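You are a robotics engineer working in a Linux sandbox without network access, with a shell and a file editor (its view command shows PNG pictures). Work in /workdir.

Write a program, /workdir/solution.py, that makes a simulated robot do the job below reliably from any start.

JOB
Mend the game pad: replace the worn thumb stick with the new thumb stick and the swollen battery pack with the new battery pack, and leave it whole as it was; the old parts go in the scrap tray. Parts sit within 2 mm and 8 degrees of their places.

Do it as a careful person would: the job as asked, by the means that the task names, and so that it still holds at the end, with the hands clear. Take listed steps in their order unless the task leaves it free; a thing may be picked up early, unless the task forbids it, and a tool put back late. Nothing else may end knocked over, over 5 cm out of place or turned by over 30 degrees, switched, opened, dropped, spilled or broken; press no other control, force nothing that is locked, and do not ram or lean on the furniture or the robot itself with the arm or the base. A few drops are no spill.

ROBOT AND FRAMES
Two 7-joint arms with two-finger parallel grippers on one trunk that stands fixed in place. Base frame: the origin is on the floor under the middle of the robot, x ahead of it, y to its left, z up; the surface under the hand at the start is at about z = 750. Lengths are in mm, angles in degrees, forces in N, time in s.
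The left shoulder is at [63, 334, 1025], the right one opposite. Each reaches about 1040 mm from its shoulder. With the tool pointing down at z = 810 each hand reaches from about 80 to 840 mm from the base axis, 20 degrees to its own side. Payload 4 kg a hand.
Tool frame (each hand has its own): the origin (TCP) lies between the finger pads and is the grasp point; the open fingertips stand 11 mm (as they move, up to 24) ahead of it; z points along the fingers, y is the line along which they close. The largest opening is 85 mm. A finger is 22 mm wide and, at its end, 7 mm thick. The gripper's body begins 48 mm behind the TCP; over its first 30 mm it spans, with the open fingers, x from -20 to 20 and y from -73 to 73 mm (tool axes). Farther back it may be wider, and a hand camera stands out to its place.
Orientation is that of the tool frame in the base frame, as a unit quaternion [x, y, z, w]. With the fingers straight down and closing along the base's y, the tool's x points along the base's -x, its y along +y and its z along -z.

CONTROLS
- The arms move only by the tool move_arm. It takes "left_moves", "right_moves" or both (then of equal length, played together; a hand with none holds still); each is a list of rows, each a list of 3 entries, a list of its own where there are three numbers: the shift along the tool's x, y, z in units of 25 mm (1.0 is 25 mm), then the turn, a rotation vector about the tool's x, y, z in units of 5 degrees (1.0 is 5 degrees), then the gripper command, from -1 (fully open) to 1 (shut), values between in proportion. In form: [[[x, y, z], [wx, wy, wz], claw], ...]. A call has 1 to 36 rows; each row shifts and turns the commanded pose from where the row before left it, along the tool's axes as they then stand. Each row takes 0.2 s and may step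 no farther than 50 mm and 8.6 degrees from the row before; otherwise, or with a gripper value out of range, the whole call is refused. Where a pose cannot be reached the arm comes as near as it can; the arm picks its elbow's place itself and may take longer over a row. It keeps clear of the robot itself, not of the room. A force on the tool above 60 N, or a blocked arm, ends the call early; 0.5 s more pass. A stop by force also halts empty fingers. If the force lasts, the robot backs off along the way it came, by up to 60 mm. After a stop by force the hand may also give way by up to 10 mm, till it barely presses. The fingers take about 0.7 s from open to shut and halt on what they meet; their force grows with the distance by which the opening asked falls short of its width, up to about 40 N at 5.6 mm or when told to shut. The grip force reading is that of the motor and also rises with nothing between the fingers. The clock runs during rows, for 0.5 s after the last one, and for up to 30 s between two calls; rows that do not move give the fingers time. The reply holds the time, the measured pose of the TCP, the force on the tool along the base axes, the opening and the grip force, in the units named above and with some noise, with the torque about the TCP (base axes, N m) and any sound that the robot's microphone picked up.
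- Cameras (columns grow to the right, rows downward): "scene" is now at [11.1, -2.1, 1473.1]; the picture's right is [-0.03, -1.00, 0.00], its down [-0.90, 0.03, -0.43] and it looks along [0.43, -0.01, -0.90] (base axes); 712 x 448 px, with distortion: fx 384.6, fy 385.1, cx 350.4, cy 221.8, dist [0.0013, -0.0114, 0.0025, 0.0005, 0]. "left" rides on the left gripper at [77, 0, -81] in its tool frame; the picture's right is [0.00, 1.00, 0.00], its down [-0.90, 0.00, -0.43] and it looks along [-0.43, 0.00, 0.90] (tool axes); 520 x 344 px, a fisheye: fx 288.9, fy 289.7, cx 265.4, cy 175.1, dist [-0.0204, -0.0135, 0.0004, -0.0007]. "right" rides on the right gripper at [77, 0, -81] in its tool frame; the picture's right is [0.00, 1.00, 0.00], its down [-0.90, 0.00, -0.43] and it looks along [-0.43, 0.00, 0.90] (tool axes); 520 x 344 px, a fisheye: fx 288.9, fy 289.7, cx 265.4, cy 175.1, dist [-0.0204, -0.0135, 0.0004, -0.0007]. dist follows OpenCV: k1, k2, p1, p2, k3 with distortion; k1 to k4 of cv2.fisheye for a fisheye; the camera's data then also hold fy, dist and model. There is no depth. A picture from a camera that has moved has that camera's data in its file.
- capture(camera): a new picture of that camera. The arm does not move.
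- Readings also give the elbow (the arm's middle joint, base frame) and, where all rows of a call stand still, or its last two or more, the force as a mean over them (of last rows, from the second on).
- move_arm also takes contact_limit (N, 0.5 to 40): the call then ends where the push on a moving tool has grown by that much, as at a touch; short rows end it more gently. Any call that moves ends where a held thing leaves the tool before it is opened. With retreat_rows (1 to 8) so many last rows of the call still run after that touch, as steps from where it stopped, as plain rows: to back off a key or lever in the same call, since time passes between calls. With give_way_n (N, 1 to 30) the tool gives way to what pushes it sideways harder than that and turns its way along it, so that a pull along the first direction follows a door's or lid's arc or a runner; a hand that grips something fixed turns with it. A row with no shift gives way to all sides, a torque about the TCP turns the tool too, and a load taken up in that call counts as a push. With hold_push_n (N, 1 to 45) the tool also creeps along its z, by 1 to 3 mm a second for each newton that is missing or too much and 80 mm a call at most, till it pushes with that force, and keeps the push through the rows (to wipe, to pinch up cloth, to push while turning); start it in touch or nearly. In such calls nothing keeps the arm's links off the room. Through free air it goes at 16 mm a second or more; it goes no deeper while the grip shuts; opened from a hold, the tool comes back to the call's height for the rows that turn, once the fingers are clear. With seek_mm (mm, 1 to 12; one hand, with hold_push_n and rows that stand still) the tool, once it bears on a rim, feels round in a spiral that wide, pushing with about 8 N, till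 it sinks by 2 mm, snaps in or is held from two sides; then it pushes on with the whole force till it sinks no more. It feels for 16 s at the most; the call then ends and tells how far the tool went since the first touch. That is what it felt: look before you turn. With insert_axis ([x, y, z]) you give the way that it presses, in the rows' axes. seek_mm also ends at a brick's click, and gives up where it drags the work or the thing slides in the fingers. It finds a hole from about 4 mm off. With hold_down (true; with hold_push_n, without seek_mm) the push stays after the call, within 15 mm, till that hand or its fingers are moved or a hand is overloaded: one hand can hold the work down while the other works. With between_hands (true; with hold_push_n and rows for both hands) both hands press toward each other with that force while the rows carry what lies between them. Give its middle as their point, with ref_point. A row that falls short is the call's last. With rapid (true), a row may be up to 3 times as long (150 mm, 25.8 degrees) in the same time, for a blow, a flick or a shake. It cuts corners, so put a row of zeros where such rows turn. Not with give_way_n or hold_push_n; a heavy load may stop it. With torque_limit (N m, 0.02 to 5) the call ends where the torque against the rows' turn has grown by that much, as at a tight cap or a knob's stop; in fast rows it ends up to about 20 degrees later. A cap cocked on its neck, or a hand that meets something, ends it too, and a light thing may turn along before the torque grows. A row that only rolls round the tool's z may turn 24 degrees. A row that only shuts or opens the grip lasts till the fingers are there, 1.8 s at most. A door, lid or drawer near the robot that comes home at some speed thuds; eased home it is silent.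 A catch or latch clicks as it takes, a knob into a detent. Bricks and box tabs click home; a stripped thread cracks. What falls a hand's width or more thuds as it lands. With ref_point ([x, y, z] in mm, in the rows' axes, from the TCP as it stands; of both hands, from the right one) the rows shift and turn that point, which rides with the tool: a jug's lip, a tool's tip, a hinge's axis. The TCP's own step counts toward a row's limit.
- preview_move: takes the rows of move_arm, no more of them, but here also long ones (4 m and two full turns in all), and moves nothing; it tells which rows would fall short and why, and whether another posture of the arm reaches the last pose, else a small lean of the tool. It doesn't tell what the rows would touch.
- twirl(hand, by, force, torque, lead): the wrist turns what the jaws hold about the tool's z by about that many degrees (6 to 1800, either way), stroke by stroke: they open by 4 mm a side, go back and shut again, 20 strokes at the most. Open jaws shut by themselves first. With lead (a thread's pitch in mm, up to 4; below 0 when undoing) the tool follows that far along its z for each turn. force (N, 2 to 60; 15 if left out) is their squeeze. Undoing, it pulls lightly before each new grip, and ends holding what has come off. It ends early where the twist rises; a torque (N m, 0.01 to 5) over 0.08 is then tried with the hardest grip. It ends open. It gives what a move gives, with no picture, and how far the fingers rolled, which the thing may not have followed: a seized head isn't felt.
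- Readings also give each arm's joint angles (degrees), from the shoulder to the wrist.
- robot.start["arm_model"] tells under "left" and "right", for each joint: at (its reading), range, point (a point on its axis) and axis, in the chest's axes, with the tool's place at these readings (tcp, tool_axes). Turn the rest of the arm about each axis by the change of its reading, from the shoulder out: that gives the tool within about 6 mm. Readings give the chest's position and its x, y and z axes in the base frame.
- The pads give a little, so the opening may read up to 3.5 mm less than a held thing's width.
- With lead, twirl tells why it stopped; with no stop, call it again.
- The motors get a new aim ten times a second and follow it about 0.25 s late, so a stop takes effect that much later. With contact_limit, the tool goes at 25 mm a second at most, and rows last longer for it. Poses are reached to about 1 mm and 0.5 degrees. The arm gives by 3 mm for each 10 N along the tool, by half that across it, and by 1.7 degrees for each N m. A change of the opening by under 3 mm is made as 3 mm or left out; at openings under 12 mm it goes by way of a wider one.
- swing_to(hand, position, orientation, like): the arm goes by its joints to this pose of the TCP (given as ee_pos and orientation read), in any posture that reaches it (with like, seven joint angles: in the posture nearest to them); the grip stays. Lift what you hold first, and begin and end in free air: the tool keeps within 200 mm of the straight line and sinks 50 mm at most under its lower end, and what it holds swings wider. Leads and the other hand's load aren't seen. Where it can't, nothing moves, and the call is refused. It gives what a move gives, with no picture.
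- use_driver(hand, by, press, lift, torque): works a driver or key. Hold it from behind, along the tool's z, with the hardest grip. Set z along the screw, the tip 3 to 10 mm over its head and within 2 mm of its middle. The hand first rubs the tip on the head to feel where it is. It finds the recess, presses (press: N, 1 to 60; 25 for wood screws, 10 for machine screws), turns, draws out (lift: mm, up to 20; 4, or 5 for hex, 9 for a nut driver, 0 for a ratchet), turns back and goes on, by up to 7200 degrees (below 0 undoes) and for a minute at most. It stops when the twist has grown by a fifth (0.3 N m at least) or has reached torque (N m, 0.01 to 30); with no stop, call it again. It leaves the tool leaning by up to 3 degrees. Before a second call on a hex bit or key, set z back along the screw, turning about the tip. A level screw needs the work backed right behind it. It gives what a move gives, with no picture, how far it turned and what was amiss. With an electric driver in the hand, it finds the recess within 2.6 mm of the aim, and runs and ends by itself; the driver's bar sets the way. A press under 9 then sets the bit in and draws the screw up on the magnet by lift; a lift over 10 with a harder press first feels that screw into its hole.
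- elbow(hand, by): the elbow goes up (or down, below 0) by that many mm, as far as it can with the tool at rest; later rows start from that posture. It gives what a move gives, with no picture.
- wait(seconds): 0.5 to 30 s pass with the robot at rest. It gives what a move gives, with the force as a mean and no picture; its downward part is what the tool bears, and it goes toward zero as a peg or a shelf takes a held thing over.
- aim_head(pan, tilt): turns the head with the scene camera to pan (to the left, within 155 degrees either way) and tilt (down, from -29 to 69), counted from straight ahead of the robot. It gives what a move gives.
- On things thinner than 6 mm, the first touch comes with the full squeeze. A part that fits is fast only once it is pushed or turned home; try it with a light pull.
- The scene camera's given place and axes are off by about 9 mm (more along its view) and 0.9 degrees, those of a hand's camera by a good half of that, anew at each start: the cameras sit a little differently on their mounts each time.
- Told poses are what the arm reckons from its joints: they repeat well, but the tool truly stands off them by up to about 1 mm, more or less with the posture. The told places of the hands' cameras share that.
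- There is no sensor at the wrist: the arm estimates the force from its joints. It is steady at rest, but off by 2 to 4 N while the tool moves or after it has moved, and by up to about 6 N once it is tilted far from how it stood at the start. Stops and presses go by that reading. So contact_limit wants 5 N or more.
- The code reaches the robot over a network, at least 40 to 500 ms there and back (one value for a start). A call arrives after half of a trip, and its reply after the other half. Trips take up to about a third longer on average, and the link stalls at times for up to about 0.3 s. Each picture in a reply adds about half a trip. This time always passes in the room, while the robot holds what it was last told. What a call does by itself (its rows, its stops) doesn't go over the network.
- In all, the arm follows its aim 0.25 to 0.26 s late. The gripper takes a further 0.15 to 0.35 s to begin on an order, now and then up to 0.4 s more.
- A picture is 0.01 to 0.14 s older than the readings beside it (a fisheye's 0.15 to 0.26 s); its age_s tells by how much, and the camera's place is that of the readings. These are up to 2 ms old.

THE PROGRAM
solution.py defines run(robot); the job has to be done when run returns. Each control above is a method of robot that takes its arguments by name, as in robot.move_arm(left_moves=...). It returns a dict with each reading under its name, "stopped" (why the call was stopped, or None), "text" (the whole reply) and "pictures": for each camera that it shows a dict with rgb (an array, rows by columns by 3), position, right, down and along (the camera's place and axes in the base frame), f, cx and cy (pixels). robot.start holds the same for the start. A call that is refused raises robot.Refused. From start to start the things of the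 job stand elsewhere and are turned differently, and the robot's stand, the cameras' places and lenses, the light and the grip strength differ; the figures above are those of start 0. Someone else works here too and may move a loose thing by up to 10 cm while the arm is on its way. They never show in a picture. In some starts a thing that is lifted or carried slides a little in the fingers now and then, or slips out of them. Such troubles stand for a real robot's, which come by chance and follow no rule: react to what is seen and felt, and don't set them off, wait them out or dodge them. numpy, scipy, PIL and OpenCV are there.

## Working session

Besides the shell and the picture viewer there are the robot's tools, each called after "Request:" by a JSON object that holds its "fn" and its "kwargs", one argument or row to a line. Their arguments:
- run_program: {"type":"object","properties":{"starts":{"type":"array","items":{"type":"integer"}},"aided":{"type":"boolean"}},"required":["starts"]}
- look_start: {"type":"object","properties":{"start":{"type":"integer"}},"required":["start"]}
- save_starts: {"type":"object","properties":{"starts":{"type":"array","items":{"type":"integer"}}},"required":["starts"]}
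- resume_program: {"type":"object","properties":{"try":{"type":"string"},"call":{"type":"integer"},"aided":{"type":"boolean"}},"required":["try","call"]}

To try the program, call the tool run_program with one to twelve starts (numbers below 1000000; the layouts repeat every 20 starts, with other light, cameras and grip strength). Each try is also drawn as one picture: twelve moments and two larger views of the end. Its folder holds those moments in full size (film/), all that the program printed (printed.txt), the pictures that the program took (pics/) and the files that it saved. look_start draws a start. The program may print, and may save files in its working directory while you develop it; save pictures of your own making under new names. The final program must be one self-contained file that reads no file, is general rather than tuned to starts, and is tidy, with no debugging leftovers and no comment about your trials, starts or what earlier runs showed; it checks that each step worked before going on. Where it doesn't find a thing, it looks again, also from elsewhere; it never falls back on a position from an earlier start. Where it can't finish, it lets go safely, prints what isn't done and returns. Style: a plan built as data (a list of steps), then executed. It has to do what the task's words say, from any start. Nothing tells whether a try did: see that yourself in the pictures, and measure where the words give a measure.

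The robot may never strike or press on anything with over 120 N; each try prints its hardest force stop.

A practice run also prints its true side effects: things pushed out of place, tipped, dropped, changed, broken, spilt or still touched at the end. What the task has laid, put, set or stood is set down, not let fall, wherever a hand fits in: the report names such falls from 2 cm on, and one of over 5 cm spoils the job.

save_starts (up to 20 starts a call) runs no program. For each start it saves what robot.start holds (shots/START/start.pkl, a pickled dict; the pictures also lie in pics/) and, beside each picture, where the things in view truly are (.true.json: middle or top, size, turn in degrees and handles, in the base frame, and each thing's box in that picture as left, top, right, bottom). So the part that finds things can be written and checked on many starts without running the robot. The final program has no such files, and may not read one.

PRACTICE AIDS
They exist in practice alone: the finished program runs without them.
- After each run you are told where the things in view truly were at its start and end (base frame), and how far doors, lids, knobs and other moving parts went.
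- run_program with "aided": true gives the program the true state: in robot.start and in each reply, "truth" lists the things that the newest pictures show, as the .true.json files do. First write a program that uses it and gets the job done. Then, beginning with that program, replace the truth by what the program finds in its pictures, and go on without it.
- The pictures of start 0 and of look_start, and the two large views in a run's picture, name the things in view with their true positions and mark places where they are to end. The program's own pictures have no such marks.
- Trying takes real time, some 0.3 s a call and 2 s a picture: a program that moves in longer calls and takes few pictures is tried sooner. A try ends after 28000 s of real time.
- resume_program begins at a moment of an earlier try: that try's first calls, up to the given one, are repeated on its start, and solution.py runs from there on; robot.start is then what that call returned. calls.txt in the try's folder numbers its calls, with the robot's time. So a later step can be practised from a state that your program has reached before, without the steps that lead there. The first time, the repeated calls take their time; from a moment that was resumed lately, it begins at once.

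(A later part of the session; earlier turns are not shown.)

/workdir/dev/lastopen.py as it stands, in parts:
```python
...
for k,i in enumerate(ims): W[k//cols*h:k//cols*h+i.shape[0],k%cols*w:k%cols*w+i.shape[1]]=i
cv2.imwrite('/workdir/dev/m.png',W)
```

```bash
cd /workdir; cat > dev/sheet.py <<'E'
import sys,glob,cv2,numpy as np
d,a,b,cols,s=sys.argv[1],int(sys.argv[2]),int(sys.argv[3]),int(sys.argv[4]),float(sys.argv[5])
ims=[]
for f in sorted(glob.glob(f'/workdir/runs/{d}/pics/*.png')):
    n=int(f.split('/')[-1][:3])
    if a<=n<=b:
        im=cv2.imread(f); im=cv2.resize(im,(int(520*s),int(344*s)),interpolation=cv2.INTER_AREA); im=(255*(im/255)**.8).astype('u1')
        cv2.putText(im,f.split('/')[-1][:-4],(5,16),0,.5,(0,0,255),2); ims.append(im)
h,w=ims[0].shape[:2]
W=np.zeros((-(-len(ims)//cols)*h,cols*w,3),'u1')
for k,i in enumerate(ims): W[k//cols*h:k//cols*h+i.shape[0],k%cols*w:k%cols*w+i.shape[1]]=i
cv2.imwrite(sys.argv[6] if len(sys.argv)>6 else '/workdir/dev/m.png',W)
E
python3 dev/sheet.py 025_start393 108 215 5 .62
```

```text
(no output)
```

View /workdir/dev/m.png

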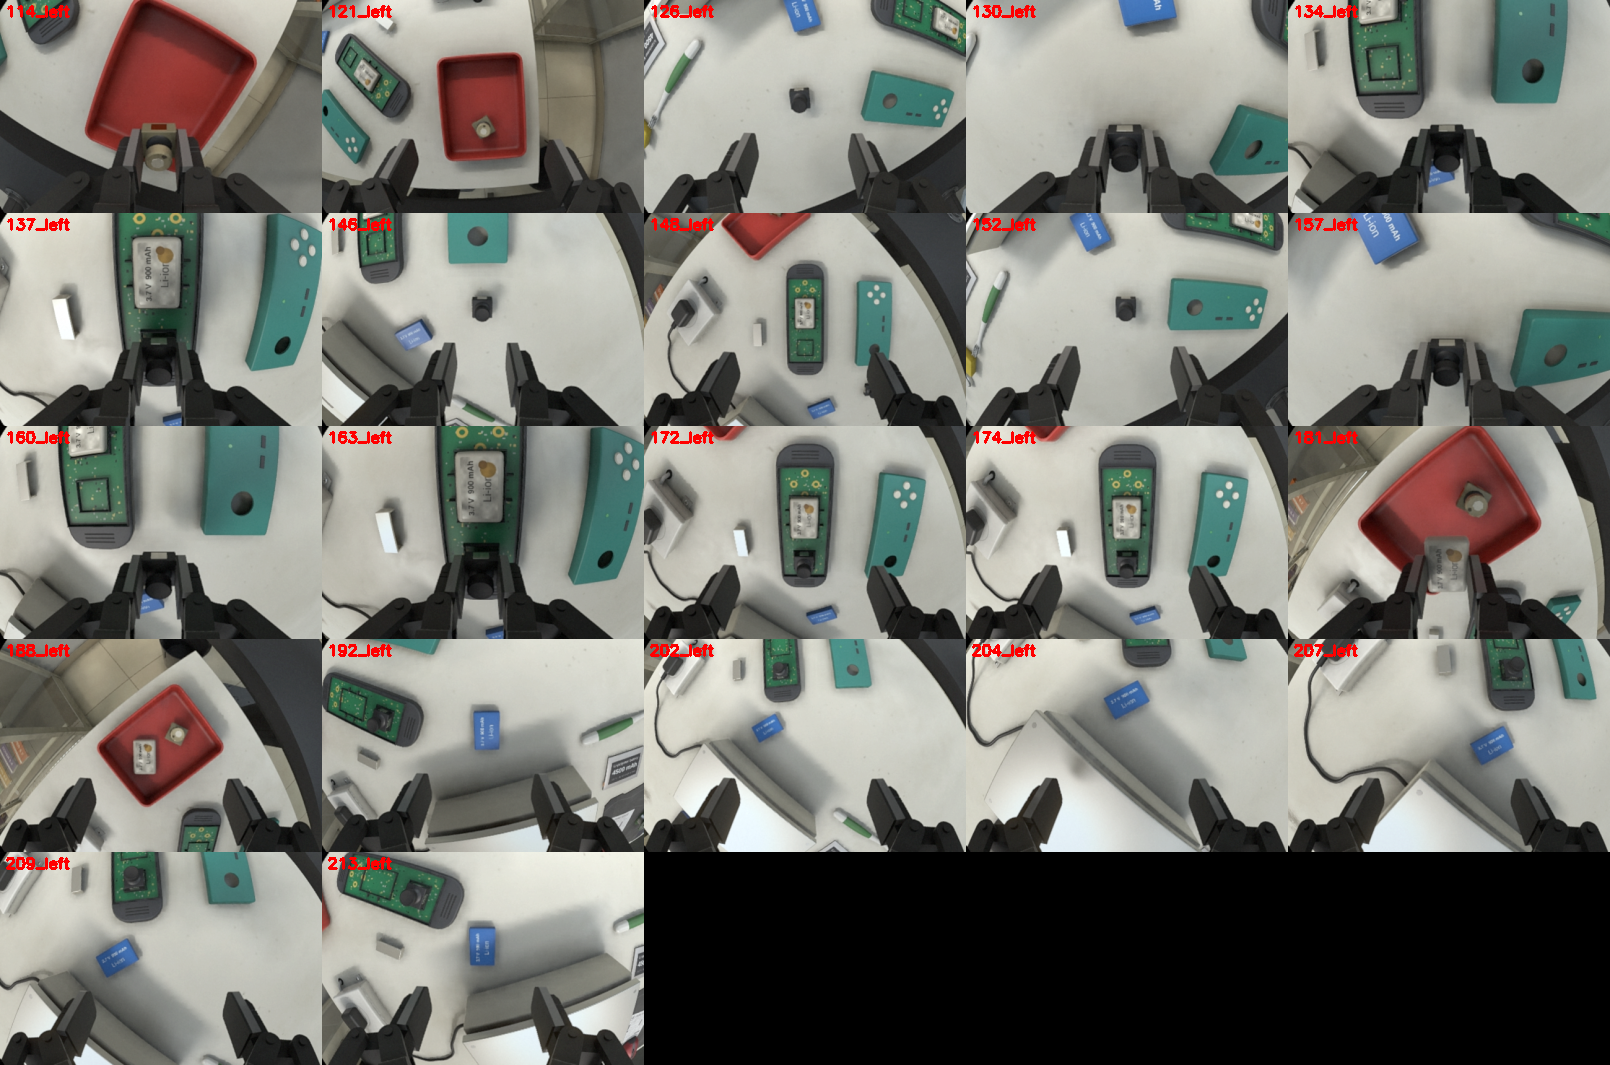

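```bash
cd /workdir; python3 dev/sheet.py 025_start372 138 178 5 .6 dev/a.png; python3 dev/sheet.py 025_start519 160 250 5 .6 dev/b.png; python3 dev/sheet.py 024_start309 118 150 5 .6 dev/c.png; python3 -c "
import cv2,numpy as np
cv2.imwrite('dev/m.png',np.vstack([cv2.imread('dev/a.png'),cv2.imread('dev/c.png')]))"
```

```text
(no output)
```

View /workdir/dev/m.png

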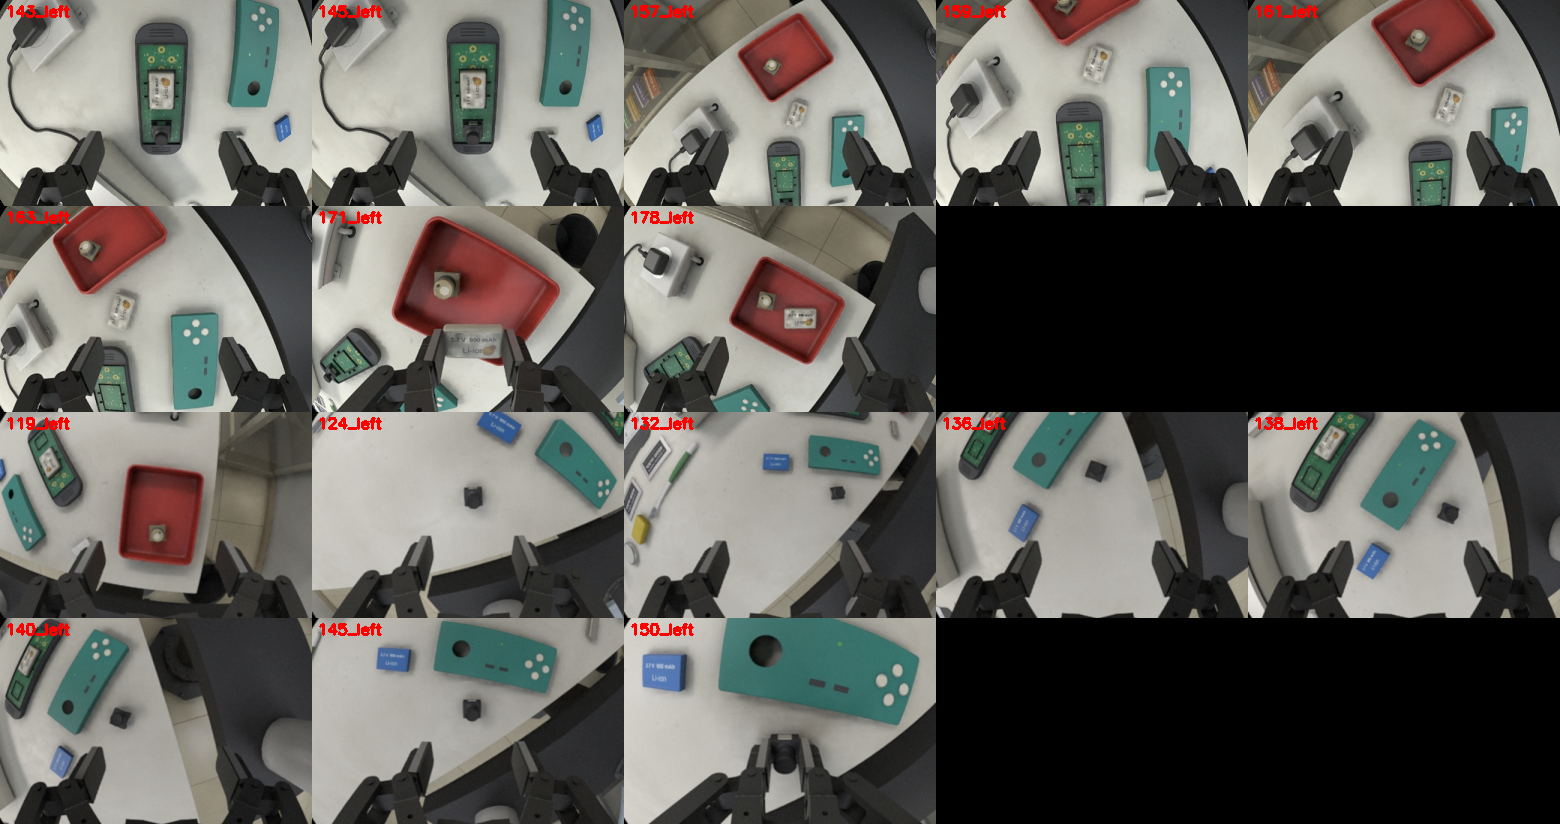

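View /workdir/dev/b.png

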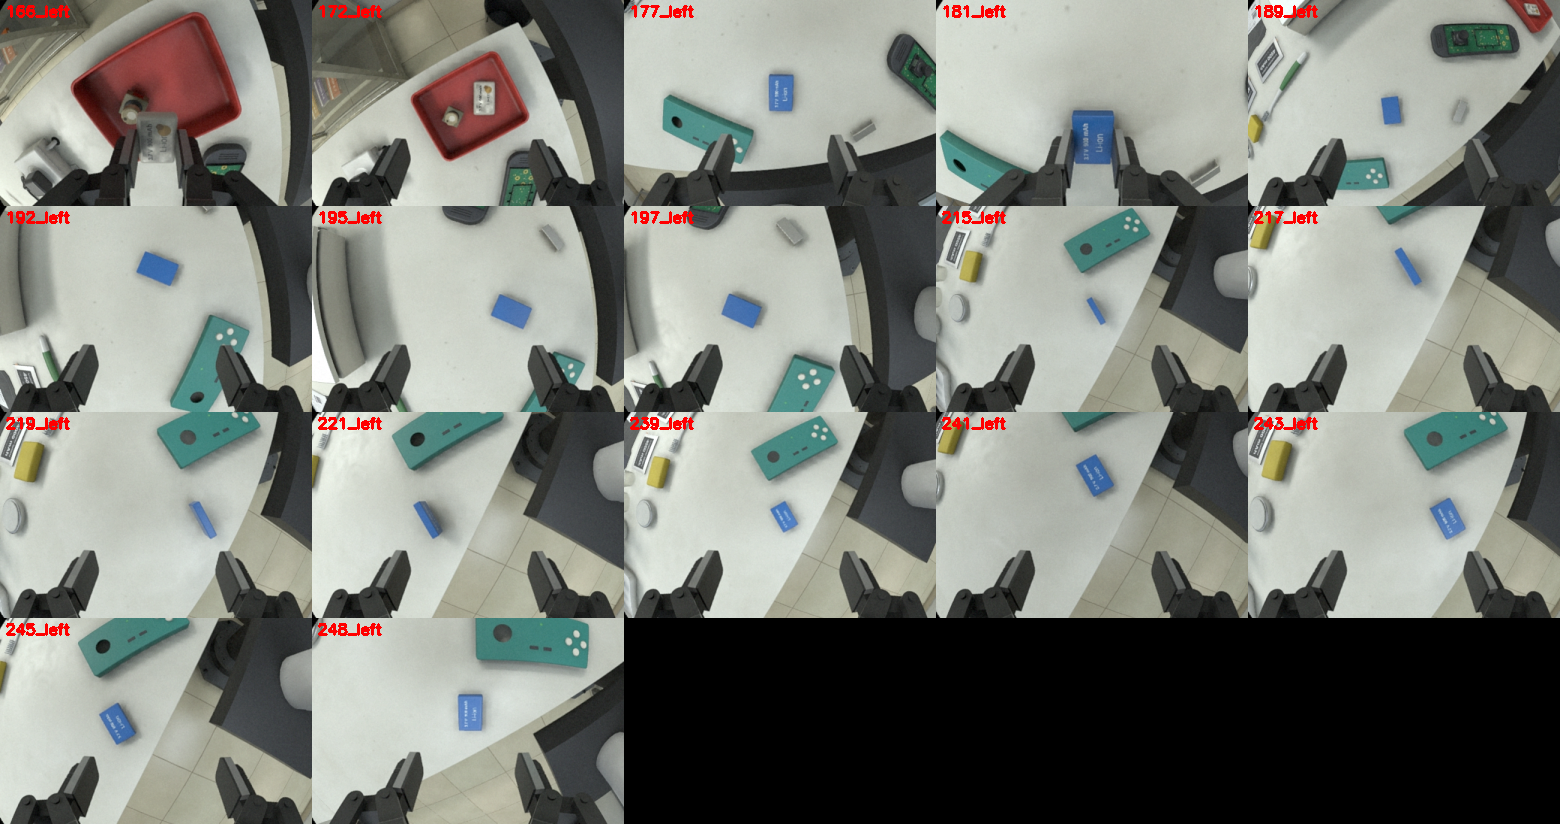

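```bash
cd /workdir; cmp solution.py runs/025_start519/solution.py && cmp solution.py runs/024_start120/solution.py && echo identical; python3 dev/lint.py; grep -nE "truth|[^_.a-z]open\(|pickle|imwrite|imread|np\.(save|load)|TODO|debug|sleep" solution.py; grep -n "print(" solution.py; tail -60 solution.py
```

```text
identical
unused ['_']
undefined {'settle', 'trouble', 'refusal'}
1643 lines; max 118 over 120: []
1608:                print(f"{step.words}: {trouble}")
1641:            print("Not done:", "; ".join(left.words for left in PLAN[number:]))
1643:    print("The game pad is mended.")
        if not hand.cramped:
            hand.rise(self.bench + HOVER_HEIGHT)

    def give_up(self):
        """Let go in any case: on bare bench if that works, else on whatever is under the hand."""
        with suppress(Trouble):
            self.let_go()
        with suppress(Trouble):
            if self.hand.load:
                self.hand.lower(raised(self.hand.aim, self.bench - self.hand.aim[2, 3]))
                self.release()

    def carry_out(self, step):
        """Try a step till it works; tells whether it did."""
        tries = 0
        while tries < TRIES:
            try:
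                if tries:
                    self.let_go()
                for thing in self.unsure & {BODY, TRAY}:
                    self.search(thing)
                step.action(self, *step.parts)
                return True
            except Trouble as trouble:
                print(f"{step.words}: {trouble}")
                tries += trouble.tries
                if isinstance(trouble, Moved):
                    self.unsure.add(trouble.thing)
        return False


@dataclass
class Step:
    words: str
    action: object
    parts: tuple = ()


PLAN = [
    Step("find the things", Job.survey),
    Step("take the face shell off", Job.set_aside, (SHELL,)),
    Step("take the battery clamp off", Job.set_aside, (CLAMP,)),
    Step("scrap the worn thumb stick", Job.scrap, (WORN_STICK,)),
    Step("fit the new thumb stick", Job.install, (NEW_STICK,)),
    Step("scrap the swollen battery pack", Job.scrap, (SWOLLEN_PACK,)),
    Step("fit the new battery pack", Job.install, (NEW_PACK,)),
    Step("put the battery clamp back", Job.install, (CLAMP,)),
    Step("put the face shell back", Job.install, (SHELL,)),
    Step("take the hands clear", Job.finish),
]


def run(robot):
    job = Job(robot)
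    for number, step in enumerate(PLAN):
        if not job.carry_out(step):
            job.give_up()
            print("Not done:", "; ".join(left.words for left in PLAN[number:]))
            return
    print("The game pad is mended.")
```

```bash
cd /workdir; grep -nwE "settle|refusal" solution.py
```

```text
719:        except self.robot.Refused as refusal:
720:            raise Trouble(f"{control} was refused: {refusal}") from refusal
810:    def move(self, *path, step=30.0, settle=0, **options):
820:        rows += [[[0, 0, 0], [0, 0, 0], claw]] * settle
832:        if settle and path:
858:        stopped = self.move(*path, step=step, settle=2)
881:            self.move(raised(self.aim, height - self.pose[2, 3]), step=step, settle=2)
912:        self.move(settle=3)
918:        self.move(settle=8, hold_push_n=force, insert_axis=(way / norm(way) @ self.aim[:3, :3]).tolist(), **options)
1317:        hand.move(raised(gripped, 16), step=2, settle=2)
```

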